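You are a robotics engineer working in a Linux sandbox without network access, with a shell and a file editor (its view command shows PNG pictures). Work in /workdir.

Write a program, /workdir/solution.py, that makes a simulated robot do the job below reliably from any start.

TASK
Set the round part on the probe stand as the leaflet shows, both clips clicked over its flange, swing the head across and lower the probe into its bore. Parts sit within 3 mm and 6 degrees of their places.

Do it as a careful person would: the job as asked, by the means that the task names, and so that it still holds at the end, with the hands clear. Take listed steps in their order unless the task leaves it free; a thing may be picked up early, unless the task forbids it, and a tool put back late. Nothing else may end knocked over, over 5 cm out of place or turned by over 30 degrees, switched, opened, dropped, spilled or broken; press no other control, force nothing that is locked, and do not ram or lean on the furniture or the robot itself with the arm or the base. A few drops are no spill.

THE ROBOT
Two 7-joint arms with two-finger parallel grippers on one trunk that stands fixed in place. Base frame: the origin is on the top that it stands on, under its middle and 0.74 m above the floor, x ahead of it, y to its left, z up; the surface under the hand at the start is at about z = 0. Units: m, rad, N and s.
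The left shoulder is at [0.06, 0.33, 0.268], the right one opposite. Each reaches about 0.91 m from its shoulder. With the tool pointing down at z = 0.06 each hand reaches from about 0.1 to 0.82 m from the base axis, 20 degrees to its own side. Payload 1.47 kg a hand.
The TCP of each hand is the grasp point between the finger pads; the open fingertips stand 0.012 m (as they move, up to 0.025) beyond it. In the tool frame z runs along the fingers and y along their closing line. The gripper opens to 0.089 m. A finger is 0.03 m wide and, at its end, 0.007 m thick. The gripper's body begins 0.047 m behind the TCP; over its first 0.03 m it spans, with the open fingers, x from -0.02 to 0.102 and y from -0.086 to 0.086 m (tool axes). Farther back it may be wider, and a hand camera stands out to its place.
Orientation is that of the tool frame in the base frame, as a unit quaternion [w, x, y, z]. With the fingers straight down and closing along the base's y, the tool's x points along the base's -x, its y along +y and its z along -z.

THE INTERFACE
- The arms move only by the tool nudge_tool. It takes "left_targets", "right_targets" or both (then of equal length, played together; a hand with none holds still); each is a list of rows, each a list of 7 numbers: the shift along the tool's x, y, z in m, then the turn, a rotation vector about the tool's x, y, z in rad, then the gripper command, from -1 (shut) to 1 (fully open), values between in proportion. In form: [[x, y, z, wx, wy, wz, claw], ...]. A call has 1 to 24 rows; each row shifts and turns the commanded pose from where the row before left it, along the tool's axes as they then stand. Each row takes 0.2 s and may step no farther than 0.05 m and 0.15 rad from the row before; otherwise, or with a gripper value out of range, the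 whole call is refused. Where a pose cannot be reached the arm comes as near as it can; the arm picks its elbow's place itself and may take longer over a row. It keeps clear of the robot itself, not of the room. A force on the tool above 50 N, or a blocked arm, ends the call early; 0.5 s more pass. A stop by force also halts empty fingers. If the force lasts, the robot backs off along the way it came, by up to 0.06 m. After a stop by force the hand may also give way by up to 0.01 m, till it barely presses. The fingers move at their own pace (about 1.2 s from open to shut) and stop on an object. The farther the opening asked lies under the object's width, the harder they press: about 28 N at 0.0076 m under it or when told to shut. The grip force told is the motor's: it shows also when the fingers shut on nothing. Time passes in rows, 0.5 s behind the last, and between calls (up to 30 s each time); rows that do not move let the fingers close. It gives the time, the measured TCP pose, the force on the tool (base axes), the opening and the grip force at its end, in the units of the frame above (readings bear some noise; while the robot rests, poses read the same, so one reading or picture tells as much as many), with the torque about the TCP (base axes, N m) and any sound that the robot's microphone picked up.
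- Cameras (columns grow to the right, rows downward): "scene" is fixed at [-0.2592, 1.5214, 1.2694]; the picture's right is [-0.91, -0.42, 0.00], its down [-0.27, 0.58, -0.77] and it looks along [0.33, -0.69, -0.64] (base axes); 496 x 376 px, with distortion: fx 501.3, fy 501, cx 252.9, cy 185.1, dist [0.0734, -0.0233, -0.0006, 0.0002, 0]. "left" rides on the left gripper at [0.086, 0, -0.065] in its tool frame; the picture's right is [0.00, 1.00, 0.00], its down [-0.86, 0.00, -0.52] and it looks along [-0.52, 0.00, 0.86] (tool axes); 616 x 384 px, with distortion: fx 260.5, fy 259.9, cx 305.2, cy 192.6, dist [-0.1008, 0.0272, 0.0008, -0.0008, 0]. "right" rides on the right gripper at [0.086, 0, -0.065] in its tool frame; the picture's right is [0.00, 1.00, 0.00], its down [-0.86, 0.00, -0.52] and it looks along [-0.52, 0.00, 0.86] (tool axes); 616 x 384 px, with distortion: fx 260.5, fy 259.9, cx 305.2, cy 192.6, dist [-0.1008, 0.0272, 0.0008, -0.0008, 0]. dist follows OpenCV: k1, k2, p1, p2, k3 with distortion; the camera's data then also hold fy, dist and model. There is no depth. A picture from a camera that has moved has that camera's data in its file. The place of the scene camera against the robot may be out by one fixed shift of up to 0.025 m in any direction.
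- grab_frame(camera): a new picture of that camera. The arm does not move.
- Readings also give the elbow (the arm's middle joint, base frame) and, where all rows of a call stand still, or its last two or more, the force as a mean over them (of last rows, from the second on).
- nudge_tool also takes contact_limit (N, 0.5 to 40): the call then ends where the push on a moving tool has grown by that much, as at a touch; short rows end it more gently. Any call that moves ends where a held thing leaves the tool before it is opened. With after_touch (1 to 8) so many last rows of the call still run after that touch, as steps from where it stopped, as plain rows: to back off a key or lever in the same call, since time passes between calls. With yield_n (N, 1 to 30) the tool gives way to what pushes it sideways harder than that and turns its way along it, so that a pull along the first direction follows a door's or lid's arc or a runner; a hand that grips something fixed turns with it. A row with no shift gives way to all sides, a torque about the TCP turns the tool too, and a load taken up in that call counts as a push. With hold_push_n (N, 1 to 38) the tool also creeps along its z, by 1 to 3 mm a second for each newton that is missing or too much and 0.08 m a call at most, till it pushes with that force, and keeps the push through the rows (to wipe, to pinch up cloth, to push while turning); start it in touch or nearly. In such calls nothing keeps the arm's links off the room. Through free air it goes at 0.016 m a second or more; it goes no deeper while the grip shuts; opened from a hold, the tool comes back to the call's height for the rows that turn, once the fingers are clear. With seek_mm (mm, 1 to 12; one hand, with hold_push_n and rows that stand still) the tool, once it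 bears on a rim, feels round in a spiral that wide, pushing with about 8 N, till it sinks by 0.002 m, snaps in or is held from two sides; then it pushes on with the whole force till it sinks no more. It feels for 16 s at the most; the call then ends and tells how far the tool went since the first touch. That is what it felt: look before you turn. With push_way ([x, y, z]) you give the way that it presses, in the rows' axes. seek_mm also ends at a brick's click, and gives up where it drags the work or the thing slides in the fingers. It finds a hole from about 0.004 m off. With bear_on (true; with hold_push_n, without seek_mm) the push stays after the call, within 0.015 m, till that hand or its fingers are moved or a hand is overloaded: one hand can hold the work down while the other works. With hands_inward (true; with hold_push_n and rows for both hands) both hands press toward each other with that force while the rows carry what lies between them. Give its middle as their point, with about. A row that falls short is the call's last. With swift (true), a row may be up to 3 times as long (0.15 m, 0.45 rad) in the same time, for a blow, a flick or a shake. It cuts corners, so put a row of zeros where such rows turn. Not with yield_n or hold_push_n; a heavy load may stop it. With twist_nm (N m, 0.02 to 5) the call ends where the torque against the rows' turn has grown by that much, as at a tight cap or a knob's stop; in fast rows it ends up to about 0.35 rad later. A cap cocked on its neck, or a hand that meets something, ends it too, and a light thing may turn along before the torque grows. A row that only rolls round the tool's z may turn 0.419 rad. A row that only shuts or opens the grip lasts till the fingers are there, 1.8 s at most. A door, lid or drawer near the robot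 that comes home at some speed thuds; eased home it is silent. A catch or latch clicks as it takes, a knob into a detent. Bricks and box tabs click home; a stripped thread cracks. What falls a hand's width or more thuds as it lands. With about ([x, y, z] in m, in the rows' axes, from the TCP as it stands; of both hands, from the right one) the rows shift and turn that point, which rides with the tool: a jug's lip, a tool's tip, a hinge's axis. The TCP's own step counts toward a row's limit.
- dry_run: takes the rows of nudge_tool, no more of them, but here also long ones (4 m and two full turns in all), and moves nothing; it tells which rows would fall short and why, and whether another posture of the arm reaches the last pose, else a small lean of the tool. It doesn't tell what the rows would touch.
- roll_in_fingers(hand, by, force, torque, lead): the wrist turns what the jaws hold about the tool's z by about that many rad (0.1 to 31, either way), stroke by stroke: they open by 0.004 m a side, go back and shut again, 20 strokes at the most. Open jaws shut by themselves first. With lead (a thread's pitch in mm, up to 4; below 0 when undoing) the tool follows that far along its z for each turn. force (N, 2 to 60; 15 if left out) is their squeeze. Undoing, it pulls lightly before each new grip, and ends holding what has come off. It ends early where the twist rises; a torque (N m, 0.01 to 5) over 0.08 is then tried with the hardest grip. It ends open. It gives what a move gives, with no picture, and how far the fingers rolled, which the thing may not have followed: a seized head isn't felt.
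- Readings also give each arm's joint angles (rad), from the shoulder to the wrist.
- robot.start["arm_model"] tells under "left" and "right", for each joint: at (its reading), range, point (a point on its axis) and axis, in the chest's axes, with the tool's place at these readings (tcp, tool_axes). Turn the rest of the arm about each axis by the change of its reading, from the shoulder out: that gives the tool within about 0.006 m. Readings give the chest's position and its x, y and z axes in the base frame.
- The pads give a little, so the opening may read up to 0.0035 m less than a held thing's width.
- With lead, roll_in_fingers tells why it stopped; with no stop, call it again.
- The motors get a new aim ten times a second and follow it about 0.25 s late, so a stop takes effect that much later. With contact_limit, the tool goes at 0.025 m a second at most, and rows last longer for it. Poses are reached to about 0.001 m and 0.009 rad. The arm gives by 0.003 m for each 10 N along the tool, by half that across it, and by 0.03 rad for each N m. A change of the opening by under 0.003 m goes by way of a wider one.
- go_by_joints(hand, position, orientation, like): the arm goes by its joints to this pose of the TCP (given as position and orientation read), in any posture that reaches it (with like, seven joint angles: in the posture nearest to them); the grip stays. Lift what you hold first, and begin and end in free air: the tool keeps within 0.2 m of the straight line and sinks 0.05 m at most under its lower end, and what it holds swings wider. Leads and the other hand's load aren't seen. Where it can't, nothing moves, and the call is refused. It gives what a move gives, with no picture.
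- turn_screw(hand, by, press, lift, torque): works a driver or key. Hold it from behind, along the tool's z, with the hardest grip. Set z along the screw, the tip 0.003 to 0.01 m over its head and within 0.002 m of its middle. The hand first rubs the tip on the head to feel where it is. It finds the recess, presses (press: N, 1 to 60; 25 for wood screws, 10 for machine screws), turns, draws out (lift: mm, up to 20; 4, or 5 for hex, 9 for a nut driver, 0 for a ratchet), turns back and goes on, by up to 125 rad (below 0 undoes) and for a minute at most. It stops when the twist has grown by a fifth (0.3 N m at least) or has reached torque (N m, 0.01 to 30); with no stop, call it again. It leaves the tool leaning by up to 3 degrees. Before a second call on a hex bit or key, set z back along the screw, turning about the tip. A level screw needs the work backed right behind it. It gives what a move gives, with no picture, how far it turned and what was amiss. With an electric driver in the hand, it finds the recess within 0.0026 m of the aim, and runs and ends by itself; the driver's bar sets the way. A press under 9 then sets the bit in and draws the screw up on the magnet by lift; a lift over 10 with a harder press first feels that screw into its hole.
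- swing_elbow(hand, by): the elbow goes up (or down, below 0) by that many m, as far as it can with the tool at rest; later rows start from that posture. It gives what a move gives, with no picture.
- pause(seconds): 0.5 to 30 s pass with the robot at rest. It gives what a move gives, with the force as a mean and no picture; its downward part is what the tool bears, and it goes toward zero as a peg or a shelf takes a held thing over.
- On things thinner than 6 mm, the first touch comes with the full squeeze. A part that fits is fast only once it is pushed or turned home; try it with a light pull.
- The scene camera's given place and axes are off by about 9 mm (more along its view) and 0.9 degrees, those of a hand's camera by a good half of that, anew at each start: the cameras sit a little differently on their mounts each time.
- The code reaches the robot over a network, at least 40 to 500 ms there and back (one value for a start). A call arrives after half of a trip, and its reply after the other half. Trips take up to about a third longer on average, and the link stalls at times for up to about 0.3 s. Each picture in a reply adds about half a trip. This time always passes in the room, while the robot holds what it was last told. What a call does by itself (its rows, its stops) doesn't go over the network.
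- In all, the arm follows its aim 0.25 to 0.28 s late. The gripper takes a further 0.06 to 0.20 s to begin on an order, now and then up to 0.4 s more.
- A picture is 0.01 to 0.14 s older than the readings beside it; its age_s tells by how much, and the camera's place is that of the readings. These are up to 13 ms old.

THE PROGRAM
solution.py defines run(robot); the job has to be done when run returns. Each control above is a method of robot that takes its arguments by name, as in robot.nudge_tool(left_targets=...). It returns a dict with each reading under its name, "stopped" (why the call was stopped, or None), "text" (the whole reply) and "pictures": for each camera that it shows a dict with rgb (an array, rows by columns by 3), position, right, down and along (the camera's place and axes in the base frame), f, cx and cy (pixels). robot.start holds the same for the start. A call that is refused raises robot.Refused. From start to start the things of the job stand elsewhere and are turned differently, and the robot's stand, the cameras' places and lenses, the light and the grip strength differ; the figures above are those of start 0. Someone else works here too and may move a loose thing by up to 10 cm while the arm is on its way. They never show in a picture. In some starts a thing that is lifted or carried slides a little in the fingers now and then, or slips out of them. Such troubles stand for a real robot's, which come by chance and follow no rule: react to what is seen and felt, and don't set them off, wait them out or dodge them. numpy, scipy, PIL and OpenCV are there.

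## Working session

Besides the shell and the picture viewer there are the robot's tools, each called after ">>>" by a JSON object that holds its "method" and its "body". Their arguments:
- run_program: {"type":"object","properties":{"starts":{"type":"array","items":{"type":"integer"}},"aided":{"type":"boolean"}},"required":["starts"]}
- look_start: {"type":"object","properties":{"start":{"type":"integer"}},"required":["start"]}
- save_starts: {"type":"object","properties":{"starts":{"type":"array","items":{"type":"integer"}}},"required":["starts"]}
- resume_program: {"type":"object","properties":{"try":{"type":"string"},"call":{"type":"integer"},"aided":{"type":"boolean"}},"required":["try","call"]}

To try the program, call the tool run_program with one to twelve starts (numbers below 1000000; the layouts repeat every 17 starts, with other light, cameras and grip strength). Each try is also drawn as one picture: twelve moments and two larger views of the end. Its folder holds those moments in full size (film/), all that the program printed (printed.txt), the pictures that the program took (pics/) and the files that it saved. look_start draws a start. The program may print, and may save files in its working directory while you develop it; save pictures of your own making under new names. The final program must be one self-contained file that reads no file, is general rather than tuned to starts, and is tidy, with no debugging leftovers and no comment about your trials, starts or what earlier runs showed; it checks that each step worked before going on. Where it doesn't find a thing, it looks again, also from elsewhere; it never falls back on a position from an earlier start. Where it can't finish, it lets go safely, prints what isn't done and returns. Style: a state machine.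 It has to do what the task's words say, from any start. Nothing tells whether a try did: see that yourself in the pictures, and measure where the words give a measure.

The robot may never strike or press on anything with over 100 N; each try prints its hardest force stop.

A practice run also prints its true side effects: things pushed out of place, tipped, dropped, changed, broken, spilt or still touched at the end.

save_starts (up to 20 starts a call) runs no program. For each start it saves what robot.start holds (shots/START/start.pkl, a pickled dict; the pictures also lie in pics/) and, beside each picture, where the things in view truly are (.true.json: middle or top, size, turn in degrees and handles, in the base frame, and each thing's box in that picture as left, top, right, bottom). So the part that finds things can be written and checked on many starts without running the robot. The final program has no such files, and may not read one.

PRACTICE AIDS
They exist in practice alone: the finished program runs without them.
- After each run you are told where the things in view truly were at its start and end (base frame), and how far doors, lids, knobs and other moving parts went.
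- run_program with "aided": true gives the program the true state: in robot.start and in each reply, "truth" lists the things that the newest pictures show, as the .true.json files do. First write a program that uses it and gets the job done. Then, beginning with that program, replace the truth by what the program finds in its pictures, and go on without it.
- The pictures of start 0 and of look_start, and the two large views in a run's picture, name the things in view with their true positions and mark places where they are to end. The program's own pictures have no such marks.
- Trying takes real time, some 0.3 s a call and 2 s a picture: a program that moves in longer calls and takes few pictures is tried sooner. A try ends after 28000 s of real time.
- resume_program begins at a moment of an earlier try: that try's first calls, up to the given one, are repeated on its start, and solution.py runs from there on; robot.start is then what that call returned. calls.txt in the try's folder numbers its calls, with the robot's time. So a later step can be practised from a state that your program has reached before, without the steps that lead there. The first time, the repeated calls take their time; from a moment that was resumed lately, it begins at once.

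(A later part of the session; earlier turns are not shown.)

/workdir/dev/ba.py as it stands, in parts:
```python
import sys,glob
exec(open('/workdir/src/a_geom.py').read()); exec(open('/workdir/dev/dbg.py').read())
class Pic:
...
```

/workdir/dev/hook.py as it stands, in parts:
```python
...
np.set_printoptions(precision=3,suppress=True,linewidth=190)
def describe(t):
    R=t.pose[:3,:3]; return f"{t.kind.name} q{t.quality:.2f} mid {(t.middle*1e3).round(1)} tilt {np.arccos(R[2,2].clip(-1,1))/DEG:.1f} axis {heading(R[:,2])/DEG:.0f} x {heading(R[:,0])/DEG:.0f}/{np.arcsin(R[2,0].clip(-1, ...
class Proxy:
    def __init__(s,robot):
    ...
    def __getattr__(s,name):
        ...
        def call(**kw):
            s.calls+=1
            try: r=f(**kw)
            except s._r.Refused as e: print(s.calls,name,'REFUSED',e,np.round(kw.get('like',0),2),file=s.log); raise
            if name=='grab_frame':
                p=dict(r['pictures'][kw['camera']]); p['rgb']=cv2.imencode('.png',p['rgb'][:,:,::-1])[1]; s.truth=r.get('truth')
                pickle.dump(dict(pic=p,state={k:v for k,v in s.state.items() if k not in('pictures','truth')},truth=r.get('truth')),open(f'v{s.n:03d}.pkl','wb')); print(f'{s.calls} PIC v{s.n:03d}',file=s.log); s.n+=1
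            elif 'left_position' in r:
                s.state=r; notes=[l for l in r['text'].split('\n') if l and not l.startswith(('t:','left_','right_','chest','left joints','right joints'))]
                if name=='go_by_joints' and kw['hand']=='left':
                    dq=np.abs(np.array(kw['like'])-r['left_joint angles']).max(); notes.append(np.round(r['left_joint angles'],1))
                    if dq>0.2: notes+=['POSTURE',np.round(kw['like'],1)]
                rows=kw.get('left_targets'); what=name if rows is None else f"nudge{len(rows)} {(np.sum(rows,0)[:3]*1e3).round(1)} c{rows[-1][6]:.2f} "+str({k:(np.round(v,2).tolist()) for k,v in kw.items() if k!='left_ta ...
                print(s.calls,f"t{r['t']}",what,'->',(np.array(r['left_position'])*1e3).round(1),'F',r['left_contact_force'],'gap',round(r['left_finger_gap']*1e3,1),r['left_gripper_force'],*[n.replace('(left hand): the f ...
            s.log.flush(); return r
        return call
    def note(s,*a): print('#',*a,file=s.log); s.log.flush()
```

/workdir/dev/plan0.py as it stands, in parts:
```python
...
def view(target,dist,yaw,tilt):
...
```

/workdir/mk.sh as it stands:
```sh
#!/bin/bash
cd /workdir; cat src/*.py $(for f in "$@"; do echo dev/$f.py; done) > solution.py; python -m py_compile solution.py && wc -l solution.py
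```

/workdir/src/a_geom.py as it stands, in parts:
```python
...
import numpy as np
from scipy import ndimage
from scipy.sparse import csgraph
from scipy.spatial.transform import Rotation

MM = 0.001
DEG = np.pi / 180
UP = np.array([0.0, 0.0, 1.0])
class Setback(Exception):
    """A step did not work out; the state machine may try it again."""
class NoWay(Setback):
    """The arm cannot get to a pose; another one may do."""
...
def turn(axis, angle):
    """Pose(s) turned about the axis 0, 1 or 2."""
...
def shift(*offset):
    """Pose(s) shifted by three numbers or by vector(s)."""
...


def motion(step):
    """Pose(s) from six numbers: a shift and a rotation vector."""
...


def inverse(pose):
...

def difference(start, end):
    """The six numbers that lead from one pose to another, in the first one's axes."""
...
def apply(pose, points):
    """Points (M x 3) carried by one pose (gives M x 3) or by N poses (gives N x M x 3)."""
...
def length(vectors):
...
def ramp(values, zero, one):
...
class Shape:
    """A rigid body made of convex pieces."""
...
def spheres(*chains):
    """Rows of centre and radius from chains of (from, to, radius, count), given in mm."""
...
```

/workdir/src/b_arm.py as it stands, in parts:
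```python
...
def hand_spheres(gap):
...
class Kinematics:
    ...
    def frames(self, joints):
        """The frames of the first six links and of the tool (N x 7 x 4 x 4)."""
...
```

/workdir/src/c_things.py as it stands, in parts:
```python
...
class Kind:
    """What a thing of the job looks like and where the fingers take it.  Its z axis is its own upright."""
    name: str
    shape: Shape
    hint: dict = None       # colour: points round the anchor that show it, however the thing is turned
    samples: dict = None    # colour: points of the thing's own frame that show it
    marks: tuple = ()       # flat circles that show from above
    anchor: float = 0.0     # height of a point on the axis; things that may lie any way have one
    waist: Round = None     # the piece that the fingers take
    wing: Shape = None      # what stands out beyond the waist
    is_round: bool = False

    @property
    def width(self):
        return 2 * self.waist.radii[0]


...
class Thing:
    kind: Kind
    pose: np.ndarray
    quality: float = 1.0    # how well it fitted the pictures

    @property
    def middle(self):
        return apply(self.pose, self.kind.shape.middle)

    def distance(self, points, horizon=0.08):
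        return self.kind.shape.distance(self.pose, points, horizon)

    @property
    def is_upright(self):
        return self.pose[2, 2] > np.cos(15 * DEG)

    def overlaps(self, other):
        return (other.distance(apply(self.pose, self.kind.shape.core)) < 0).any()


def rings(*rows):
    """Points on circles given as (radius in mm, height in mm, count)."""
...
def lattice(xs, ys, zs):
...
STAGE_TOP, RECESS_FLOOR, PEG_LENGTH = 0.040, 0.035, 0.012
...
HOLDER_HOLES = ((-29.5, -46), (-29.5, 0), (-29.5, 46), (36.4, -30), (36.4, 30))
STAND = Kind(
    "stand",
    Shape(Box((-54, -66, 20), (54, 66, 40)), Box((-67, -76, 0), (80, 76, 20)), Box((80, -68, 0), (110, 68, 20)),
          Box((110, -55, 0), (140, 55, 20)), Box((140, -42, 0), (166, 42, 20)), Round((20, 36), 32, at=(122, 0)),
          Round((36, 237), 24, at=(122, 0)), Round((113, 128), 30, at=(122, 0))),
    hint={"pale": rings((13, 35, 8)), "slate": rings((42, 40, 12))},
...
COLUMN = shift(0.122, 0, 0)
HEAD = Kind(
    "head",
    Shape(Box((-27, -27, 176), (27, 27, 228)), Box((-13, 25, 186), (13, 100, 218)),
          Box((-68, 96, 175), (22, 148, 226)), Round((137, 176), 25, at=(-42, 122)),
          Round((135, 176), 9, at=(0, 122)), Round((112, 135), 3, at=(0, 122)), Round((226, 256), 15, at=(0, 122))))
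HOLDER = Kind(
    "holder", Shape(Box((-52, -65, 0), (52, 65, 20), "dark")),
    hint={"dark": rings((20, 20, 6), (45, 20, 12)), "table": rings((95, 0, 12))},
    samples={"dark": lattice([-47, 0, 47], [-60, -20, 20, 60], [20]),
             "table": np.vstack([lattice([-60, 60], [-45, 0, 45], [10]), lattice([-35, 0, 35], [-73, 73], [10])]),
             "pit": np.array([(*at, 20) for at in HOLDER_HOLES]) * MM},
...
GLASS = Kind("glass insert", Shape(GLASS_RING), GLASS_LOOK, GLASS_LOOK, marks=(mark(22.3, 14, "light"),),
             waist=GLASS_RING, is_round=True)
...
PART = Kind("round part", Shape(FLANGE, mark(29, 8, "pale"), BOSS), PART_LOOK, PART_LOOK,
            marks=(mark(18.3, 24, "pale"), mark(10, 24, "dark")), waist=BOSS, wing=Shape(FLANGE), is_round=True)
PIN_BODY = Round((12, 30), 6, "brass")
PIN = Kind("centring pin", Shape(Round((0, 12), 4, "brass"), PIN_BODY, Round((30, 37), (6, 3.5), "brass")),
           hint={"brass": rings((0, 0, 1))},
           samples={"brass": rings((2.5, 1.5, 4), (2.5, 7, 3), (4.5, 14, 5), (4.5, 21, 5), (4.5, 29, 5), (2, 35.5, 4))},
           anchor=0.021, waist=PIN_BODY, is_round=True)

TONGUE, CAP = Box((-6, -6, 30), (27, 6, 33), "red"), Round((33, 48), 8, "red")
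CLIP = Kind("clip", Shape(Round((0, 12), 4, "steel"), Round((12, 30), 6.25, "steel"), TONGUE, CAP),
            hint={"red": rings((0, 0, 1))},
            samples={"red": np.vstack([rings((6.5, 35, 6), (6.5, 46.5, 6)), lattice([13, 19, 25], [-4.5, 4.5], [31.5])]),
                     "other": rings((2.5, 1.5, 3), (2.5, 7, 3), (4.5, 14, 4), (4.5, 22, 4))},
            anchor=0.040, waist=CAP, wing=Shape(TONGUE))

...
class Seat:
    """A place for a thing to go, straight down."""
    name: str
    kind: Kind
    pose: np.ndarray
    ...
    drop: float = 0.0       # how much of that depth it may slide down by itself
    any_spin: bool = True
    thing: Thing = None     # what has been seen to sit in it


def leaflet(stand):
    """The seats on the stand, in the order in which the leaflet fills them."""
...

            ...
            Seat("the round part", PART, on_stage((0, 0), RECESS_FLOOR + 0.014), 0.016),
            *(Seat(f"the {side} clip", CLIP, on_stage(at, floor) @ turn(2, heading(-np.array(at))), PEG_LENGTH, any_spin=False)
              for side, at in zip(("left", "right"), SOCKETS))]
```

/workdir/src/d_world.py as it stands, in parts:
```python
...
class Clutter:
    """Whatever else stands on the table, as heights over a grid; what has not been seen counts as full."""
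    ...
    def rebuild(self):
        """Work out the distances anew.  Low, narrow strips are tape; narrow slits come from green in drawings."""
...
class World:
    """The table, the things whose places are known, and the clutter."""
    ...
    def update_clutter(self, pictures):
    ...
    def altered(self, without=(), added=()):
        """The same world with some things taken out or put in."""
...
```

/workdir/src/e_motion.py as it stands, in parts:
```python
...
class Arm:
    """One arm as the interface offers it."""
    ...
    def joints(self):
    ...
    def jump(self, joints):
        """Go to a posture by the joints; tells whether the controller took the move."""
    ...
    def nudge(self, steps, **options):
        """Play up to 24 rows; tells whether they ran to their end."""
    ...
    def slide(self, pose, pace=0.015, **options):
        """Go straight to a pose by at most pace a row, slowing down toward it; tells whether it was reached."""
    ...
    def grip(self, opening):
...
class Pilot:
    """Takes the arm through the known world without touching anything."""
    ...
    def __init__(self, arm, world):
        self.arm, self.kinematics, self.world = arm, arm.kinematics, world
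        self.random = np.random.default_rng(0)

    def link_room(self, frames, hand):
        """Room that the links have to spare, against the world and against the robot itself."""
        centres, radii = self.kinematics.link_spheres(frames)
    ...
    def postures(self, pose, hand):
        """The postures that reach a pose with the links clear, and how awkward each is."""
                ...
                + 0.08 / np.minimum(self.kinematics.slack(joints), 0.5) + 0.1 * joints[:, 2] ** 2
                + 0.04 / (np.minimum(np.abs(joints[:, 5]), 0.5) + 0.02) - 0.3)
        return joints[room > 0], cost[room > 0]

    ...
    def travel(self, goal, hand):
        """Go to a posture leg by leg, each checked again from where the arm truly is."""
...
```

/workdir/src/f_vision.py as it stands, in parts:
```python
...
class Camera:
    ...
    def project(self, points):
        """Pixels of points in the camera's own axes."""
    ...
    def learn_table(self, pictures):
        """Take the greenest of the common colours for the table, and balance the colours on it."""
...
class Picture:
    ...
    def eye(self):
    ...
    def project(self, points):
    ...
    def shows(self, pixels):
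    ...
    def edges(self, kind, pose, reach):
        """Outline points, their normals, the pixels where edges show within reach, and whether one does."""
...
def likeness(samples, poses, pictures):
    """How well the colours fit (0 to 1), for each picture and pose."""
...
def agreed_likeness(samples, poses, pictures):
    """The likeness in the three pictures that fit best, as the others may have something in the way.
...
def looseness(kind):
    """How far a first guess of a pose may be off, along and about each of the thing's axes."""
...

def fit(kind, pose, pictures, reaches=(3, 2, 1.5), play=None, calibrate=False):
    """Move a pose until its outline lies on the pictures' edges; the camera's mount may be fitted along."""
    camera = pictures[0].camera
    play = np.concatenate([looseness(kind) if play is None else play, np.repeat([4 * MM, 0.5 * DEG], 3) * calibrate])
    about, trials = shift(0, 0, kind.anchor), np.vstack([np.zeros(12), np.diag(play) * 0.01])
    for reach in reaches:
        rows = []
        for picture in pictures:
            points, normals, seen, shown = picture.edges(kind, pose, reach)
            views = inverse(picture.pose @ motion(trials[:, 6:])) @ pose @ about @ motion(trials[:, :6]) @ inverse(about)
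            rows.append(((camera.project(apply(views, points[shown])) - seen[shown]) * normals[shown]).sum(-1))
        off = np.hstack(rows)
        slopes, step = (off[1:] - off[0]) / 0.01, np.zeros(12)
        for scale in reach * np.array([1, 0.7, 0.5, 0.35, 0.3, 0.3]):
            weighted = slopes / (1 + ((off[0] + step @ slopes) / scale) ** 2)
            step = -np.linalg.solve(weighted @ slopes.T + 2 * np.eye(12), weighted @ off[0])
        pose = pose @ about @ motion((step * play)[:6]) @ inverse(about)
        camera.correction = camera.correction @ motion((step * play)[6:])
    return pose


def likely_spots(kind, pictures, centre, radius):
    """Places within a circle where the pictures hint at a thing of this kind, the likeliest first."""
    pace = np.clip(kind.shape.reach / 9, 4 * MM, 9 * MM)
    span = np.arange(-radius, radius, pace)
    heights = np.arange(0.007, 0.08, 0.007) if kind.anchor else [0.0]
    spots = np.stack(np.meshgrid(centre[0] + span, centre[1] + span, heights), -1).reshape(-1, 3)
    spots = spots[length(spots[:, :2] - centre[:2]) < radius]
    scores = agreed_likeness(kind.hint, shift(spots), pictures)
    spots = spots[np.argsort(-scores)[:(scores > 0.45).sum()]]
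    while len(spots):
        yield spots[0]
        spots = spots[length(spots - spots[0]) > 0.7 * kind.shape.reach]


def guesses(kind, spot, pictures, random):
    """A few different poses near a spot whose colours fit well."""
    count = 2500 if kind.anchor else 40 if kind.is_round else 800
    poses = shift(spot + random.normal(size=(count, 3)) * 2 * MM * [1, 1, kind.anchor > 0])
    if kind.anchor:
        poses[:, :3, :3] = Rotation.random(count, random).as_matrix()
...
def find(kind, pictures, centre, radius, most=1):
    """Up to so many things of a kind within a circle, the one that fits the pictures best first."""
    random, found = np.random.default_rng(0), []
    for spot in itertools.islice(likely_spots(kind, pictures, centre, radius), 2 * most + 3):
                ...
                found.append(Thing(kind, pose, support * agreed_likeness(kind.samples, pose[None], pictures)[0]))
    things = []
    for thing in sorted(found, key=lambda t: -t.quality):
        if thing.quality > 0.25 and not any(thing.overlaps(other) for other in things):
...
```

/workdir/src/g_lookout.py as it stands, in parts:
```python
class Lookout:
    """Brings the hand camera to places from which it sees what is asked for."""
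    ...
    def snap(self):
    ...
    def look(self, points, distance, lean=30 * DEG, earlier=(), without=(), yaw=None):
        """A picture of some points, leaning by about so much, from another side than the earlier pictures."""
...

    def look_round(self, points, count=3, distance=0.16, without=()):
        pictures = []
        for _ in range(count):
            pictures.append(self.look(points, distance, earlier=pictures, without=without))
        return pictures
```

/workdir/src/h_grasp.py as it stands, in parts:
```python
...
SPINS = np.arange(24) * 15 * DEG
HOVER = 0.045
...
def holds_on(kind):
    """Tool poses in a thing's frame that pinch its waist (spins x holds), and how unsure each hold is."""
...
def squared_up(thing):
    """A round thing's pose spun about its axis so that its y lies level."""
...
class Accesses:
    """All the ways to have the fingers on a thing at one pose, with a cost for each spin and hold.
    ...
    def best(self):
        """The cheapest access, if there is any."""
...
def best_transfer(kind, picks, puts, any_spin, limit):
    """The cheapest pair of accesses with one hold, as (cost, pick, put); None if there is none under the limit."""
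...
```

View /workdir/pics/a.png

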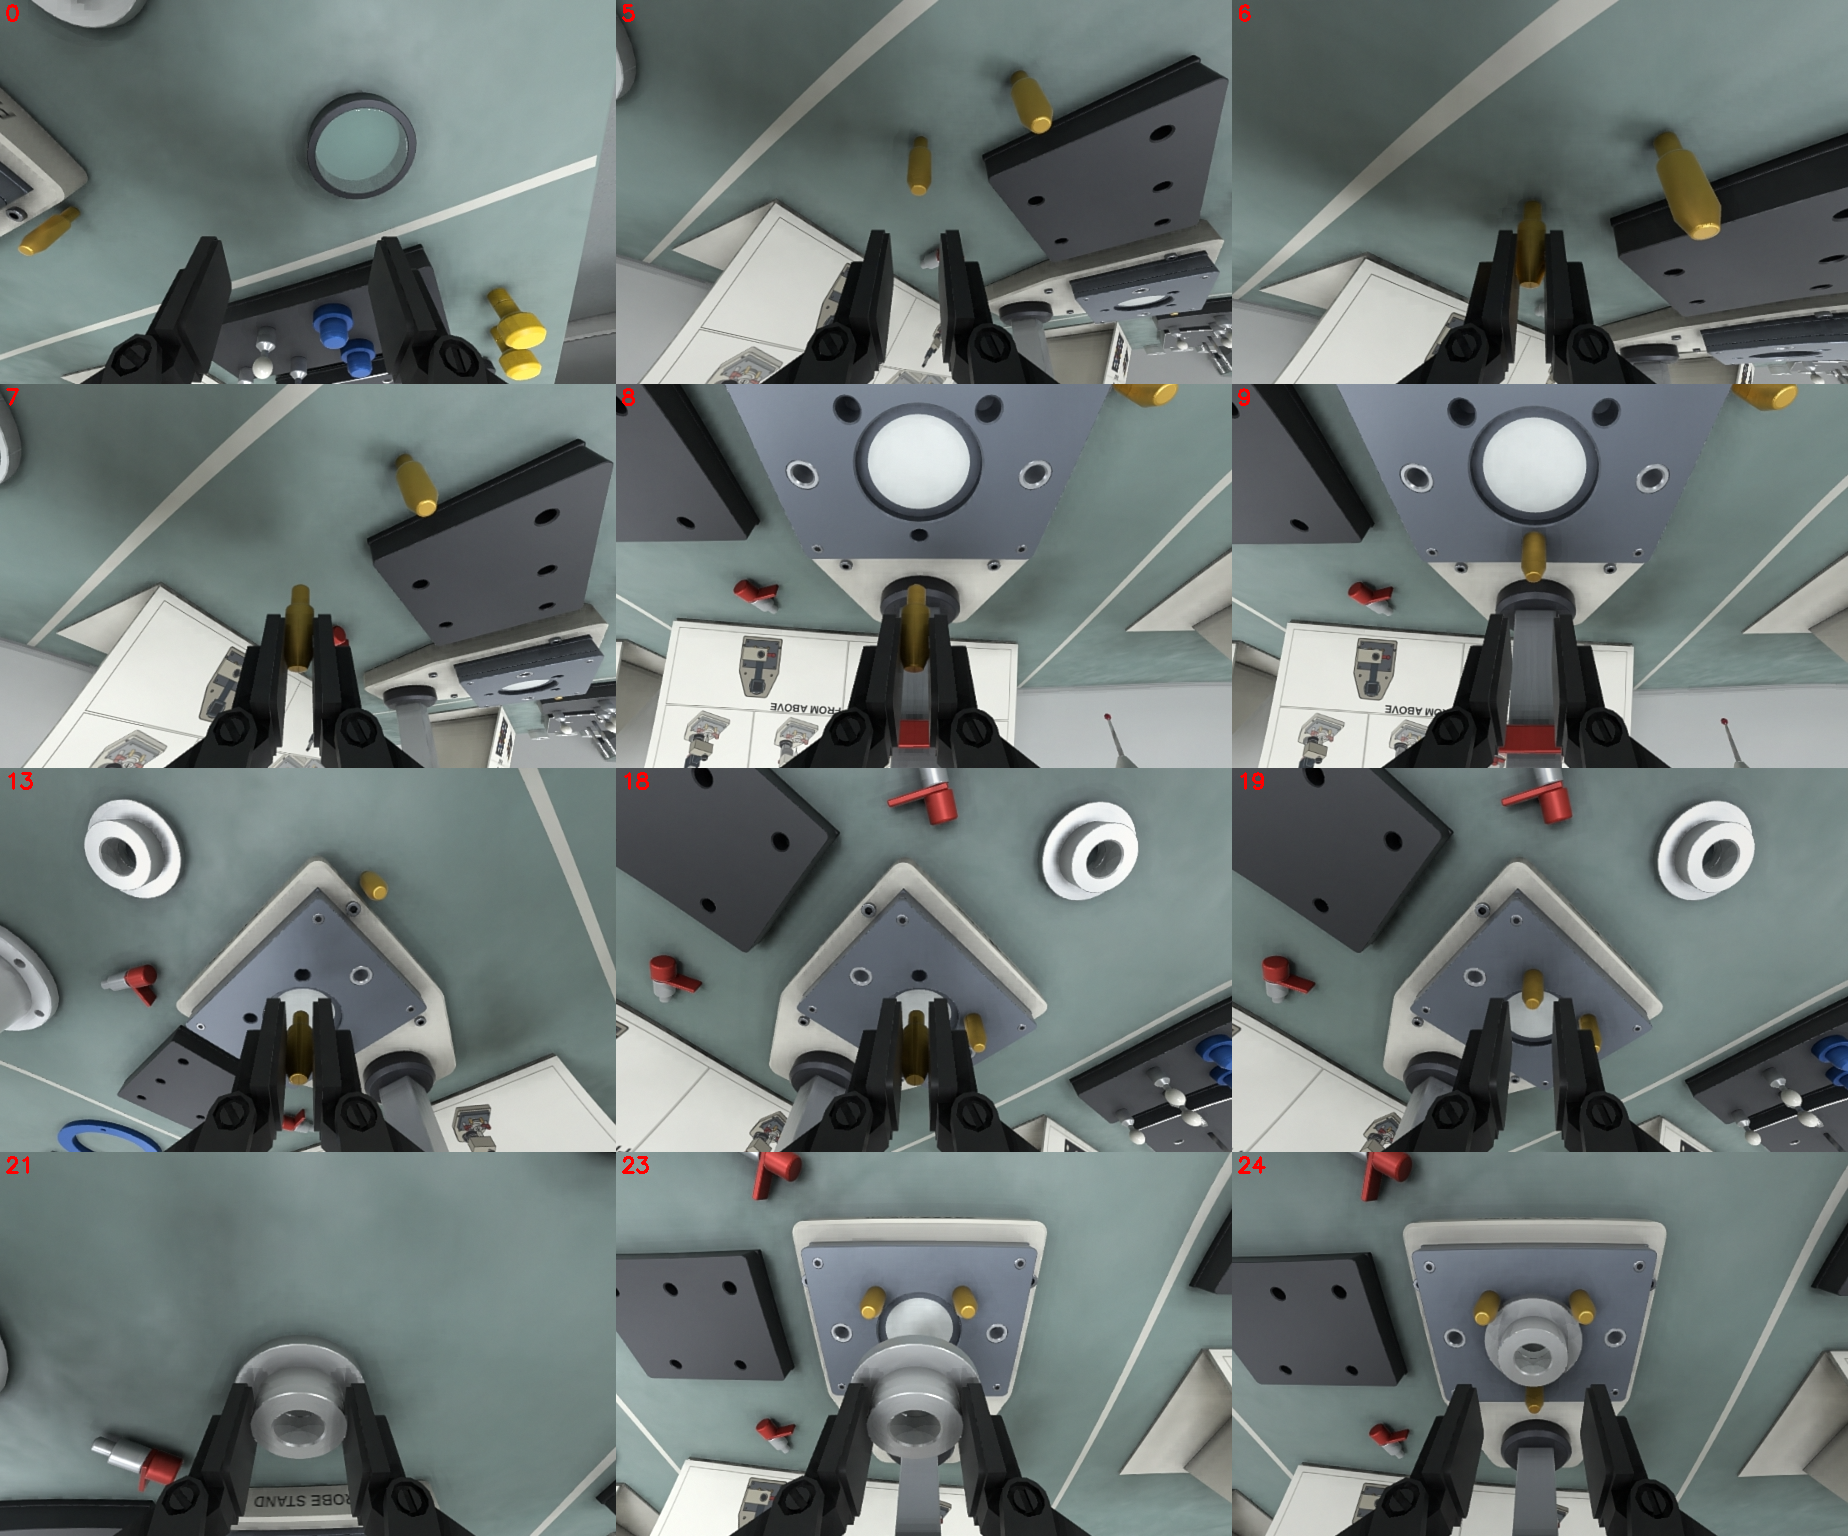

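```bash
cd /workdir && python - <<'E'
p='src/f_vision.py'; s=open(p).read()
a=s.index('def fit(kind'); b=s.index('def likely_spots')
s=s[:a]+'''def fit(kind, pose, pictures, reaches=(3, 2, 1.5), play=None, calibrate=False):
    """Move a pose until its outline lies on the pictures' edges; the camera's mount may be fitted along.

    Each of the six rows of play is one way, and how far, the pose may be off.
    """
    camera = pictures[0].camera
    play = block_diag(np.diag(looseness(kind)) if play is None else play,
                      np.diag(np.repeat([4 * MM, 0.5 * DEG], 3) * calibrate))
    about, trials = shift(0, 0, kind.anchor), np.vstack([np.zeros(12), play * 0.01])
    for reach in reaches:
        rows = []
        for picture in pictures:
            points, normals, seen, shown = picture.edges(kind, pose, reach)
            views = inverse(picture.pose @ motion(trials[:, 6:])) @ pose @ about @ motion(trials[:, :6]) @ inverse(about)
            rows.append(((camera.project(apply(views, points[shown])) - seen[shown]) * normals[shown]).sum(-1))
        off = np.hstack(rows)
        slopes, step = (off[1:] - off[0]) / 0.01, np.zeros(12)
        for scale in reach * np.array([1, 0.7, 0.5, 0.35, 0.3, 0.3]):
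            weighted = slopes / (1 + ((off[0] + step @ slopes) / scale) ** 2)
            step = -np.linalg.solve(weighted @ slopes.T + 2 * np.eye(12), weighted @ off[0])
        pose = pose @ about @ motion((step @ play)[:6]) @ inverse(about)
        camera.correction = camera.correction @ motion((step @ play)[6:])
    return pose


def rated(kind, pose, pictures):
    """The thing that fits the pictures near a pose; its quality tells how well it does."""
    scores = likeness(kind.samples, pose[None], pictures)[:, 0]
    views = [pictures[k] for k in np.argsort(-scores)[:4] if scores[k] > max(0.55, 0.75 * scores.max())]
    if len(views) < 2:
        return Thing(kind, pose, 0.0)
    pose = fit(kind, pose, views)
    support = np.sort([view.support(kind, pose) for view in views])[-3:].mean()
    return Thing(kind, pose, support * agreed_likeness(kind.samples, pose[None], pictures)[0])


def is_gone(thing, pictures):
    """Whether a picture shows bare table where the thing should be."""
    return likeness({"table": next(iter(thing.kind.samples.values()))}, thing.pose[None], pictures).max() > 0.65


'''+s[b:]
a=s.index('    random, found = np.random.default_rng(0), []'); b=s.index('    things = []\n')
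s=s[:a]+'''    random = np.random.default_rng(0)
    spots = itertools.islice(likely_spots(kind, pictures, centre, radius), 2 * most + 3)
    found = [rated(kind, pose, pictures) for spot in spots for pose in guesses(kind, spot, pictures, random)]
'''+s[b:]
open(p,'w').write(s)
p='src/a_geom.py'; s=open(p).read()
s=s.replace("from scipy import ndimage\n","from scipy import ndimage\nfrom scipy.linalg import block_diag\n")
open(p,'w').write(s)
p='src/e_motion.py'; s=open(p).read()
s=s.replace("+ 0.04 / (np.minimum(np.abs(joints[:, 5]), 0.5) + 0.02) - 0.3)","+ 0.04 / (np.minimum(np.abs(joints[:, 5]), 0.5) + 0.02) + 0.6 * ramp(np.abs(joints[:, 4]), 1.2, 2.2) - 0.3)")
open(p,'w').write(s)
p='src/c_things.py'; s=open(p).read()
s=s.replace("    is_round: bool = False\n","    is_round: bool = False\n    count: int = 1\n",1)
s=s.replace("anchor=0.021, waist=PIN_BODY, is_round=True)","anchor=0.021, waist=PIN_BODY, is_round=True, count=3)").replace("wing=Shape(TONGUE))","wing=Shape(TONGUE), count=2)")
s=s.replace("    quality: float = 1.0    # how well it fitted the pictures\n","    quality: float = 1.0    # how well it fitted the pictures\n    troubles: int = 0       # how often it could not be moved as planned\n")
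open(p,'w').write(s)
E
cat > src/i_fitter.py <<'E'


# ---------------------------------------------------------------- handling

class Fitter:
    """Picks a thing up and puts it into a seat, checking by sight and by touch."""

    TOUCH = 4.0

    def __init__(self, pilot, lookout):
        self.pilot, self.lookout, self.arm, self.world = pilot, lookout, pilot.arm, pilot.world
        self.thing = self.in_hand = None
        self.way_out = None

    @property
    def held_pose(self):
        return self.arm.pose @ self.in_hand

    def load(self):
        """The hand with what it holds, as spheres."""
        core = apply(self.in_hand, self.thing.kind.shape.core[::2])
        return np.vstack([hand_spheres(self.arm.gap), np.insert(core, 3, 0.4 * self.thing.kind.shape.reach, 1)])

    def has_hold(self, kind):
        return -4 * MM < self.arm.gap - kind.width < 2 * MM

    def check_hold(self):
        if not self.has_hold(self.thing.kind):
            raise Setback(f"the {self.thing.kind.name} is not in the fingers")

    def pick(self, thing, access):
        kind = thing.kind
        self.arm.grip(access.opening)
        self.pilot.travel(access.joints, hand_spheres(access.opening))
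        if is_gone(thing, [self.lookout.snap()]):
            raise Setback(f"the {kind.name} has been moved")
        self.way_out = access
        self.arm.slide(access.grip, 0.01, contact_limit=self.TOUCH)
        if length(self.arm.pose[:3, 3] - access.grip[:3, 3]) > 2.5 * MM:
            raise Setback(f"the fingers touched something on their way to the {kind.name}")
        self.arm.grip(0)
        self.thing, self.in_hand = thing, inverse(access.hold)
        self.in_hand[[0, 2], 3] += difference(self.arm.pose, access.grip)[[0, 2]]
        self.world.things.remove(thing)
        self.check_hold()
        self.withdraw()
        self.check_hold()

    def withdraw(self):
        """Leave the place of the last grip the way the hand came."""
        access, self.way_out = self.way_out, None
        left = HOVER - (self.arm.aim[:3, 3] - access.grip[:3, 3]) @ access.lift / HOVER
        self.arm.slide(shift(access.lift * max(left, 0) / HOVER) @ self.arm.aim)

    def let_go(self):
        self.arm.grip(self.way_out.opening)
        self.thing = None
        self.withdraw()

    def look_at_load(self):
        """See how the thing sits between the pads; tells how far it has slid."""
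        kind, picture, expected = self.thing.kind, self.lookout.snap(), self.held_pose
        x, y, z = self.in_hand[:3, :3]
        play = block_diag(np.array([x * 3 * MM, y * 0.4 * MM, z * 3 * MM]),
                          np.array([x * 0.5 * DEG, y * 8 * DEG, UP * 4 * DEG * (not kind.is_round)]))
        poses = [fit(kind, expected, [picture], reaches, play) for reaches in ((3, 2, 1.5), (10, 6, 4, 3, 2, 1.5))]
        supports = [picture.support(kind, pose) for pose in poses]
        pose = poses[int(supports[1] > supports[0] + 0.05)]
        slid = length(apply(pose, kind.shape.core) - apply(expected, kind.shape.core)).max()
        self.lookout.robot.note('load', np.round(supports, 2), round(picture.support(kind, expected), 2), (difference(self.in_hand, inverse(self.arm.pose) @ pose) * ([1e3] * 3 + [1 / DEG] * 3)).round(1), round(slid * 1e3, 1))
        if slid < 2 * MM:
            return 0.0
        self.in_hand = inverse(self.arm.pose) @ pose
        return slid

    def carry(self, seat):
        """Bring the held thing over its seat."""
        for _ in range(4):
            holds = turn(2, SPINS if seat.any_spin else [0])[:, None] @ inverse(self.in_hand)
            access = Accesses(self.pilot, self.world, seat.kind, seat.pose, holds, 3 * MM, drop=seat.drop).best()
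            if access is None:
                raise NoWay(f"the hand cannot bring the {seat.kind.name} to its place")
            self.pilot.travel(access.joints, self.load())
            self.check_hold()
            if not self.look_at_load():
                break
        return access

    def put(self, seat):
        access = self.way_out = self.carry(seat)
        home = access.grip[2, 3]
        rise = (access.grip @ self.in_hand)[2, 3] - seat.pose[2, 3]
        self.arm.slide(shift(0, 0, seat.depth - rise + 3 * MM) @ access.grip, contact_limit=self.TOUCH)
        self.arm.slide(shift(0, 0, 0 if rise > MM else -3 * MM) @ access.grip, 0.004, contact_limit=self.TOUCH)
        self.lookout.robot.note('height', round((self.arm.pose[2, 3] - home) * 1e3, 1), 'rise', round(rise * 1e3, 1))
        if self.arm.pose[2, 3] > home + 2.5 * MM:
            self.press(8, seek_mm=5)
            self.lookout.robot.note('height', round((self.arm.pose[2, 3] - home) * 1e3, 1))
        self.check_hold()
        if seat.clicks:
            self.lookout.snap()
            for force in (6, 10, 14, 18, 24):
                self.press(force)
                self.lookout.robot.note('height', round((self.arm.pose[2, 3] - home) * 1e3, 1))
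                if 'click' in self.arm.reply['text']:
                    break
        self.let_go()

    def press(self, force, **options):
        """Push straight down until the force is there."""
        self.arm.nudge(np.zeros((8, 6)), hold_push_n=force, push_way=(-self.arm.aim[2, :3]).tolist(), **options)
E
python - <<'E'
p='/workdir/src/c_things.py'; s=open(p).read()
s=s.replace("    any_spin: bool = True\n","    any_spin: bool = True\n    clicks: bool = False\n").replace("PEG_LENGTH, any_spin=False)","PEG_LENGTH, any_spin=False, clicks=True)")
open(p,'w').write(s)
E
cat > src/j_job.py <<'E'


# ---------------------------------------------------------------- the job

class Job:
    """The state machine: each state is a method that returns the next one."""

    LOOSE = (GLASS, PIN, PART, CLIP)
    PATIENCE = 8            # setbacks that one step of the leaflet may take

    def __init__(self, robot):
        self.arm, self.other_arm = Arm(robot, "left"), Arm(robot, "right")
        self.world = World(self.arm.kinematics.base)
        self.pilot = Pilot(self.arm, self.world)
        self.lookout = Lookout(robot, self.pilot)
        self.fitter = Fitter(self.pilot, self.lookout)
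        self.stand = self.head = None
        self.seats, self.setbacks, self.searches = [], 0, 0
        self.seat = self.target = self.goal = self.access = self.last_seen = None

    def run(self, state=None):
        state = state or self.get_ready
        while state:
            try:
                state = self.step(state)
            except Setback as setback:
                print(f"setback: {setback}")
                self.setbacks += 1
                state = self.recover

    def step(self, state):
        return state()

    def loose(self, kind):
        seated = [seat.thing for seat in self.seats]
        return [thing for thing in self.world.things if thing.kind is kind and thing not in seated]

    def take_stock(self, pictures, centre, radius):
        """Bring the known things up to date with what new pictures show within a circle; returns those seen."""
        seen = []
        for kind in self.LOOSE:
            seated = [seat.thing for seat in self.seats if seat.thing and seat.kind is kind]
            if len(seated) == kind.count:
                continue
            found = [thing for thing in find(kind, pictures, centre, radius, kind.count)
                     if not any(thing.overlaps(other) for other in seated)]
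            kept = []
            for old in self.loose(kind):
                self.world.things.remove(old)
                same = [thing for thing in found if length(thing.middle - old.middle) < 0.02]
                if same:
                    same[0].troubles = old.troubles
                elif not is_gone(old, pictures):
                    kept.append(old)
            self.world.things += sorted(found + kept, key=lambda t: -t.quality)[:kind.count - len(seated)]
            seen += found
        self.world.update_clutter(pictures)
        return [thing for thing in seen if thing in self.world.things]

    def get_ready(self):
        """Raise both hands and park the one that is not needed."""
        for arm in (self.other_arm, self.arm):
            arm.slide(shift(0, 0, 0.38 - arm.pose[2, 3]) @ arm.pose, 0.045)
        kinematics = self.other_arm.kinematics
        options = kinematics.postures(shift(0.25, -0.62, 0.4) @ turn(2, 1.5) @ turn(1, np.pi))
        costs = 0.1 * np.abs(options - self.other_arm.joints).sum(1) - 3 * kinematics.frames(options)[:, 2, 2, 3]
        self.other_arm.jump(options[costs.argmin()])
        return self.find_stand

    def find_stand(self):
        """Look over the table from above, then round the stage, which also shows how the camera sits on its mount."""
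        far = [self.lookout.look(np.array([[x, y, 0.3]]), 0.14, lean=0, yaw=0)
               for x, y in ((0.14, 0.72), (0.25, 0.48), (0.16, 0.12), (0.4, 0.2))]
        self.lookout.camera.learn_table(far)
        found = find(STAND, far, np.array([0.25, 0.4, 0]), 0.5)
        if not found:
            raise Setback("the stand is not to be seen")
        stand = found[0]
        head = Thing(HEAD, stand.pose @ COLUMN)
        self.world.things += [stand, head]
        self.world.update_clutter(far)
        near = self.lookout.look_round(apply(stand.pose, rings((45, 42, 6))), 4, 0.19)
        stand.pose = fit(STAND, stand.pose, near, (14, 8), calibrate=True)
        views = near + [picture for picture in far if likeness(STAND.samples, stand.pose[None], [picture]) > 0.6]
        stand.pose = fit(STAND, stand.pose, views, (5, 3, 2, 1.5, 1.5), calibrate=True)
        head.pose = stand.pose @ COLUMN
        self.stand, self.head, self.seats = stand, head, leaflet(stand.pose)
        self.world.clutter = Clutter()
        self.world.update_clutter(far + near)
        pictures = far + near + [
            self.lookout.look(apply(stand.pose, lattice([80, 150], [100, 160], [10])), 0.28, lean=45 * DEG),
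            self.lookout.look(apply(stand.pose, lattice([80, 170], [-90, -200], [10])), 0.3, lean=20 * DEG)]
        centre = apply(stand.pose, [0, -0.08, 0])
        self.world.things += find(HOLDER, pictures, centre, 0.36)
        self.take_stock(pictures, centre, 0.36)
        return self.choose

    def choose(self):
        """The leaflet's next step, and a thing for it."""
        self.seat = next((seat for seat in self.seats if seat.thing is None), None)
        if self.seat is None:
            return self.swing
        things = self.loose(self.seat.kind)
        if not things:
            return self.search
        self.target = min(things, key=lambda thing: thing.troubles - 0.5 * thing.is_upright - 0.3 * thing.quality)
        return self.inspect

    def search(self):
        """Look for a missing thing where it was last seen, then all round the stand."""
        centre, pictures = apply(self.stand.pose, [0, -0.08, 0]), []
        if self.searches == 0 and self.last_seen is not None:
            centre = self.last_seen * [1, 1, 0]
            pictures = self.lookout.look_round(centre + rings((70, 10, 6)), 3, 0.26)
        else:
            for spot in apply(self.stand.pose @ turn(2, self.searches), rings((160, 10, 5))):
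                with contextlib.suppress(NoWay):
                    pictures += self.lookout.look_round(spot + rings((70, 0, 6)), 2, 0.3)
        self.searches += 1
        self.take_stock(pictures, centre, 0.2 if len(pictures) <= 3 else 0.46)
        if not self.loose(self.seat.kind):
            raise Setback(f"no {self.seat.kind.name} is to be seen")
        return self.choose

    def inspect(self):
        """Close-ups of the chosen thing and its neighbours."""
        thing, pictures = self.target, []
        self.last_seen = thing.middle
        thing.troubles += 1
        for count in (3, 2):
            points = apply(thing.pose, thing.kind.shape.core[::3])
            pictures += self.lookout.look_round(points, count, without=[thing], earlier=pictures)
            seen = [other for other in self.take_stock(pictures, thing.middle, 0.07) if other.kind is thing.kind]
            if seen:
                thing = self.target = min(seen, key=lambda other: length(other.middle - thing.middle))
                if thing.quality > 0.5 and length(thing.middle - points.mean(0)) < 0.035:
                    return self.plan
            elif thing not in self.world.things:
                break
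        if seen and thing.quality > 0.35:
            return self.plan
        self.world.things = self.world.altered([thing]).things
        self.searches = 0
        raise Setback(f"the {thing.kind.name} is not where it was")

    def plan(self):
        """Find a hold that takes the thing to its seat, or else to a place from which there is one."""
        thing, kind = self.target, self.target.kind
        world, holds = self.world.altered([thing]), holds_on(kind)[0]
        goals = [(0, self.seat)]
        if kind.anchor and not thing.is_upright:
            goals += [(self.DETOUR, Seat("the holder", kind, holder.pose @ shift(x * MM, y * MM, 0.020 - PEG_LENGTH), PEG_LENGTH, 6 * MM))
                      for holder in self.loose(HOLDER) for x, y in HOLDER_HOLES]
        for play in (4 * MM, 2.5 * MM):
            picks, limit, self.access = Accesses(self.pilot, world, kind, squared_up(thing), holds, play, (0, 0.5)), 14, None
            for extra, goal in goals:
                puts = Accesses(self.pilot, world, kind, goal.pose, holds, 3 * MM, drop=goal.drop)
                transfer = best_transfer(kind, picks, puts, goal.any_spin, limit - extra)
                if transfer:
                    limit, self.access, self.goal = transfer[0] + extra, transfer[1], goal
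                    self.lookout.robot.note('option', goal.name, round(transfer[0], 2), 'lean', [round(np.arccos(-a.grip[2, 2]) / DEG) for a in transfer[1:]], (inverse(transfer[1].hold)[:3, 3] * 1e3).round(1))
            if self.access:
                return self.pick
        raise Setback(f"the fingers cannot get at the {kind.name}")

    DETOUR = 0.5

    def pick(self):
        self.fitter.pick(self.target, self.access)
        return self.put

    def put(self):
        self.fitter.put(self.goal)
        self.target.pose, self.last_seen = self.fitter.held_at, self.goal.pose[:3, 3]
        self.world.things.append(self.target)
        return self.check if self.goal is self.seat else self.inspect

    def check(self):
        """See that the thing sits as the leaflet shows."""
        thing, seat = self.target, self.seat
        pictures = self.lookout.look_round(apply(seat.pose, seat.kind.shape.core[::3]), 3, without=[thing])
        seen = rated(seat.kind, seat.pose, pictures)
        off = difference(seat.pose @ shift(seat.kind.shape.middle), seen.pose @ shift(seat.kind.shape.middle))
        self.lookout.robot.note('check', round(seen.quality, 2), (off * ([1e3] * 3 + [1 / DEG] * 3)).round(1))
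        thing.pose, seat.thing, self.setbacks, self.searches = seat.pose, thing, 0, 0
        return self.choose

    def swing(self):
        return None

    def recover(self):
        """Get the hand clear and empty, and go on from what is then known."""
        if self.setbacks > self.PATIENCE:
            return None
        if self.fitter.way_out:
            self.fitter.let_go()
        return self.choose if self.stand else self.find_stand


def run(robot):
    Job(robot).run()
E
python - <<'E'
p='/workdir/src/g_lookout.py'; s=open(p).read()
s=s.replace('''distance=0.16, without=()):
        pictures = []''','''distance=0.16, without=(), earlier=()):
        pictures = []''').replace("earlier=pictures, without","earlier=[*earlier, *pictures], without")
open(p,'w').write(s)
p='/workdir/src/i_fitter.py'; s=open(p).read()
s=s.replace("        self.let_go()\n\n    def press","        self.held_at = shift(0, 0, -rise) @ self.held_pose\n        self.let_go()\n\n    def press")
open(p,'w').write(s)
E
cat > dev/trace.py <<'E'

KINDS={k.name:k for k in (STAND,HEAD,HOLDER,GLASS,PART,PIN,CLIP)}
class TracedJob(Job):
    def step(s,state):
        r=s.lookout.robot; t0=time.process_time(); name=state.__name__
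        if name in('choose','inspect','plan','swing','lower','check') and s.stand and not s.fitter.thing: s.save(name)
        r.note('STATE',name,'call',r.calls)
        try: nxt=state()
        except Setback as e: r.note('SETBACK',e); raise
        if name in('find_stand','search'):
            r.note('cam',(difference(np.eye(4),s.lookout.camera.correction)*1e3).round(1),'stand',(s.stand.pose[:3,3]*1e3).round(1))
            for t in s.world.things[4:]: r.note('   ',describe(t))
        if name in('inspect',): r.note('   ',describe(s.target))
        return nxt
    def save(s,name):
        c=s.lookout.camera; T=s.world.things; ix=lambda t:T.index(t) if t in T else None
        pickle.dump(dict(state=name,cam=(c.correction,c.gains,c.table_green),things=[(t.kind.name,t.pose,t.quality,t.troubles) for t in T[2:]],heights=s.world.clutter.heights.astype(np.float32),
            seats=[ix(x.thing) for x in s.seats],target=ix(s.target),joints=s.arm.joints,opening=s.arm.opening,last_seen=s.last_seen,start=s.start),open(f's{s.lookout.robot.calls:03d}.pkl','wb'))
    def restore(s,d):
        c=s.lookout.camera; c.correction,c.gains,c.table_green=d['cam']; T=s.world.things
        T+=[Thing(KINDS[n],p,q,k) for n,p,q,k in d['things']]; s.world.clutter.heights=d['heights']; s.world.clutter.rebuild()
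        s.stand,s.head=T[2:4]; s.seats=leaflet(s.stand.pose)
        for x,k in zip(s.seats,d['seats']): x.thing=T[k] if k else None
        s.target=T[d['target']] if d['target'] else None; s.seat=next((x for x in s.seats if not x.thing),None); s.arm.opening=d['opening']; s.last_seen=d['last_seen']
        return getattr(s,d['state'])
def begin(robot,resume=None):
    d=None
    if resume:
        d=pickle.load(open(f'/workdir/runs/{resume[0]}/s{resume[1]:03d}.pkl','rb'))
        robot.start={**d['start'],**{k:v for k,v in robot.start.items() if k!='pictures'}}
    p=Proxy(robot); job=TracedJob(p)
    job.start={k:v for k,v in robot.start.items() if k!='pictures'}; job.start['pictures']={'left':{**robot.start['pictures']['left'],'rgb':np.zeros(robot.start['pictures']['left']['rgb'].shape[:2]+(0,),np.uint8)}}
    if d: p.calls=resume[1]
    return job,(job.restore(d) if d else None)
RESUME=None
def run(robot):
    t0=time.time(); job,state=begin(robot,RESUME); job.run(state); print('real',round(time.time()-t0),'cpu',round(time.process_time()),'seated',sum(x.thing is not None for x in job.seats))
E
./mk.sh hook trace; head -12 runs/017_start4/calls.txt | cut -c1-200; grep -n REFUSED runs/017_start4/log.txt | cut -c1-60;  sed -n '68,78p' runs/017_start4/calls.txt | cut -c1-150
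```

```text
1520 solution.py
1 1.2 s nudge_tool
2 2.3 s nudge_tool
3 6.6 s go_by_joints
4 9.4 s nudge_tool
5 11.5 s go_by_joints
6 11.6 s grab_frame
7 14.9 s nudge_tool
8 16.6 s nudge_tool
9 16.7 s grab_frame
10 18.9 s nudge_tool
11 19.0 s grab_frame
12 20.8 s go_by_joints
78:71 go_by_joints REFUSED it found no way there; nothing mo
81:74 go_by_joints REFUSED it found no way there; nothing mo
82:75 go_by_joints REFUSED it found no way there; nothing mo
68 125.9 s nudge_tool
69 126.0 s grab_frame
70 130.7 s go_by_joints
71 132.4 s go_by_joints
72 134.1 s go_by_joints
73 135.6 s go_by_joints
74 136.8 s go_by_joints
75 138.4 s go_by_joints
76 139.8 s go_by_joints
77 139.9 s grab_frame
78 141.8 s nudge_tool
```

```bash
cd /workdir && python - <<'E'
p='dev/hook.py'; s=open(p).read()
s=s.replace("""            s.calls+=1
            try: r=f(**kw)
""","""            try: r=f(**kw); s.calls+=1
""")
s=s.replace("\ndef describe(t):","\nDESC=1\ndef describe(t):")
s=s.replace("def note(s,*a): print('#',*a,file=s.log)","def note(s,*a): print('#',*[round(float(x),2) if isinstance(x,np.floating) else x for x in a],file=s.log)")
open(p,'w').write(s)
E
./mk.sh hook trace
```

```text
1520 solution.py
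```

>>> {"method": "run_program", "body": {"starts": [4,9]}}

```text
start 4: the program ran to its end; ended at 677 s after 345 calls; force stops 0; side effects: none; picture: runs/018_start4/film.png
truly, at the start (base frame, m): glass insert middle [0.092, 0.66, 0.007], turned 59.0 degrees; round part middle [0.118, 0.519, 0.012], turned -26.0 degrees; centring pin middle [0.285, 0.243, 0.019], turned 30.0 degrees; centring pin middle [0.232, 0.607, 0.019], turned -133.0 degrees; centring pin middle [0.343, 0.246, 0.019], turned 81.0 degrees; stage clip middle [0.166, 0.419, 0.007], turned 115.0 degrees; stage clip middle [0.408, 0.371, 0.007], turned -109.0 degrees; leaflet middle [0.623, -0.115, 0.133], turned -90.0 degrees; blue mandrel middle [0.058, 0.75, 0.025], turned 90.0 degrees; blue mandrel middle [0.112, 0.75, 0.025], turned 90.0 degrees; clear window ring middle [0.436, 0.071, 0.004], turned 90.0 degrees; blue mandrel middle [0.058, 0.804, 0.025], turned 90.0 degrees; datum ball middle [0.166, 0.75, 0.031], turned 90.0 degrees; blue mandrel middle [0.112, 0.804, 0.025], turned 90.0 degrees; datum ball middle [0.166, 0.804, 0.031], turned 90.0 degrees; carrying knob middle [-0.01, 0.818, 0.02], turned 90.0 degrees
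truly, at the end (base frame, m): glass insert middle [0.265, 0.518, 0.042], turned 86.0 degrees; round part middle [0.263, 0.517, 0.061], turned 13.0 degrees; centring pin middle [0.238, 0.543, 0.047], turned -165.0 degrees; centring pin middle [0.238, 0.492, 0.047], turned 6.0 degrees; stage clip middle [0.166, 0.526, 0.007], turned -65.0 degrees; stage clip middle [0.263, 0.559, 0.052], turned -1.0 degrees; swivel column middle [0.386, 0.518, 0.118], turned to 0.0 degrees (shut 0.0, open 90.0); pin holder middle [0.271, 0.342, 0.01], turned -89.0 degrees; small probe head middle [0.37, 0.6, 0.2], slid to 0.0 (shut 0.0, open 0.05); datum ball middle [0.166, 0.75, 0.031], turned 90.0 degrees; blue mandrel middle [0.112, 0.75, 0.025], turned 90.0 degrees; blue mandrel middle [0.058, 0.75, 0.025], turned 90.0 degrees; mandrel holder middle [0.139, 0.777, 0.01], turned -90.0 degrees; datum ball middle [0.166, 0.804, 0.031], turned 90.0 degrees; datum ball middle [0.22, 0.804, 0.031], turned 90.0 degrees; blue mandrel middle [0.112, 0.804, 0.025], turned 90.0 degrees
truly, parts that move: small probe head slides from 0 (shut) to 50 (open) mm: 0 at the start, 0 to 0 on the way, 0 at the end; swivel column turns from 0 (shut) to 90 (open) degrees: 0 at the start, 0 to 0 on the way, 0 at the end
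setback: no clear way for the arm
setback: the fingers cannot get at the clip
setback: the fingers cannot get at the clip
setback: the fingers cannot get at the clip
setback: the fingers cannot get at the clip
setback: the fingers cannot get at the clip
setback: the fingers cannot get at the clip
setback: the fingers cannot get at the clip
setback: the fingers cannot get at the clip
real 766 cpu 168 seated 6

start 9: the program ran to its end; ended at 564 s after 291 calls; force stops 0; side effects: none; picture: runs/018_start9/film.png
truly, at the start (base frame, m): glass insert middle [0.332, 0.699, 0.007], turned 154.0 degrees; round part middle [0.118, 0.499, 0.012], turned 167.0 degrees; centring pin middle [0.24, 0.425, 0.019], turned 40.0 degrees; centring pin middle [0.193, 0.333, 0.019], turned -72.0 degrees; centring pin middle [0.389, 0.38, 0.019], turned 106.0 degrees; stage clip middle [0.403, 0.42, 0.007], turned 63.0 degrees; stage clip middle [0.197, 0.257, 0.007], turned -84.0 degrees; clear window ring middle [0.436, 0.071, 0.004], turned 90.0 degrees; leaflet middle [0.623, -0.115, 0.133], turned -90.0 degrees; blue mandrel middle [0.058, 0.75, 0.025], turned 90.0 degrees; blue mandrel middle [0.112, 0.75, 0.025], turned 90.0 degrees; blue mandrel middle [0.058, 0.804, 0.025], turned 90.0 degrees; datum ball middle [0.166, 0.75, 0.031], turned 90.0 degrees; blue mandrel middle [0.112, 0.804, 0.025], turned 90.0 degrees; datum ball middle [0.166, 0.804, 0.031], turned 90.0 degrees; carrying knob middle [-0.01, 0.818, 0.02], turned 90.0 degrees
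truly, at the end (base frame, m): glass insert middle [0.264, 0.519, 0.042], turned 106.0 degrees; round part middle [0.264, 0.518, 0.061], turned 92.0 degrees; centring pin middle [0.238, 0.492, 0.047], turned 4.0 degrees; centring pin middle [0.239, 0.543, 0.047], turned -96.0 degrees; centring pin middle [0.3, 0.518, 0.047], turned 157.0 degrees; stage clip middle [0.403, 0.42, 0.007], turned 63.0 degrees; stage clip middle [0.197, 0.257, 0.007], turned -84.0 degrees; pin holder middle [0.28, 0.32, 0.01], turned -82.0 degrees; swivel column middle [0.386, 0.518, 0.118], turned to 0.0 degrees (shut 0.0, open 90.0); leaflet middle [0.561, 0.361, 0.133], turned -88.0 degrees; small probe head middle [0.37, 0.6, 0.2], slid to 0.0 (shut 0.0, open 0.05); blue bezel middle [0.276, 0.088, 0.004], turned -90.0 degrees; clear window ring middle [0.436, 0.071, 0.004], turned 90.0 degrees; datum ball middle [0.166, 0.75, 0.031], turned 90.0 degrees
truly, parts that move: small probe head slides from 0 (shut) to 50 (open) mm: 0 at the start, 0 to 0 on the way, 0 at the end; swivel column turns from 0 (shut) to 90 (open) degrees: 0 at the start, 0 to 0 on the way, 0 at the end
setback: the round part is not in the fingers
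setback: the fingers cannot get at the clip
setback: the fingers cannot get at the clip
setback: the fingers cannot get at the clip
setback: the fingers cannot get at the clip
setback: the fingers cannot get at the clip
setback: the fingers cannot get at the clip
setback: the fingers cannot get at the clip
setback: the fingers cannot get at the clip
setback: the fingers cannot get at the clip
real 649 cpu 160 seated 5
```

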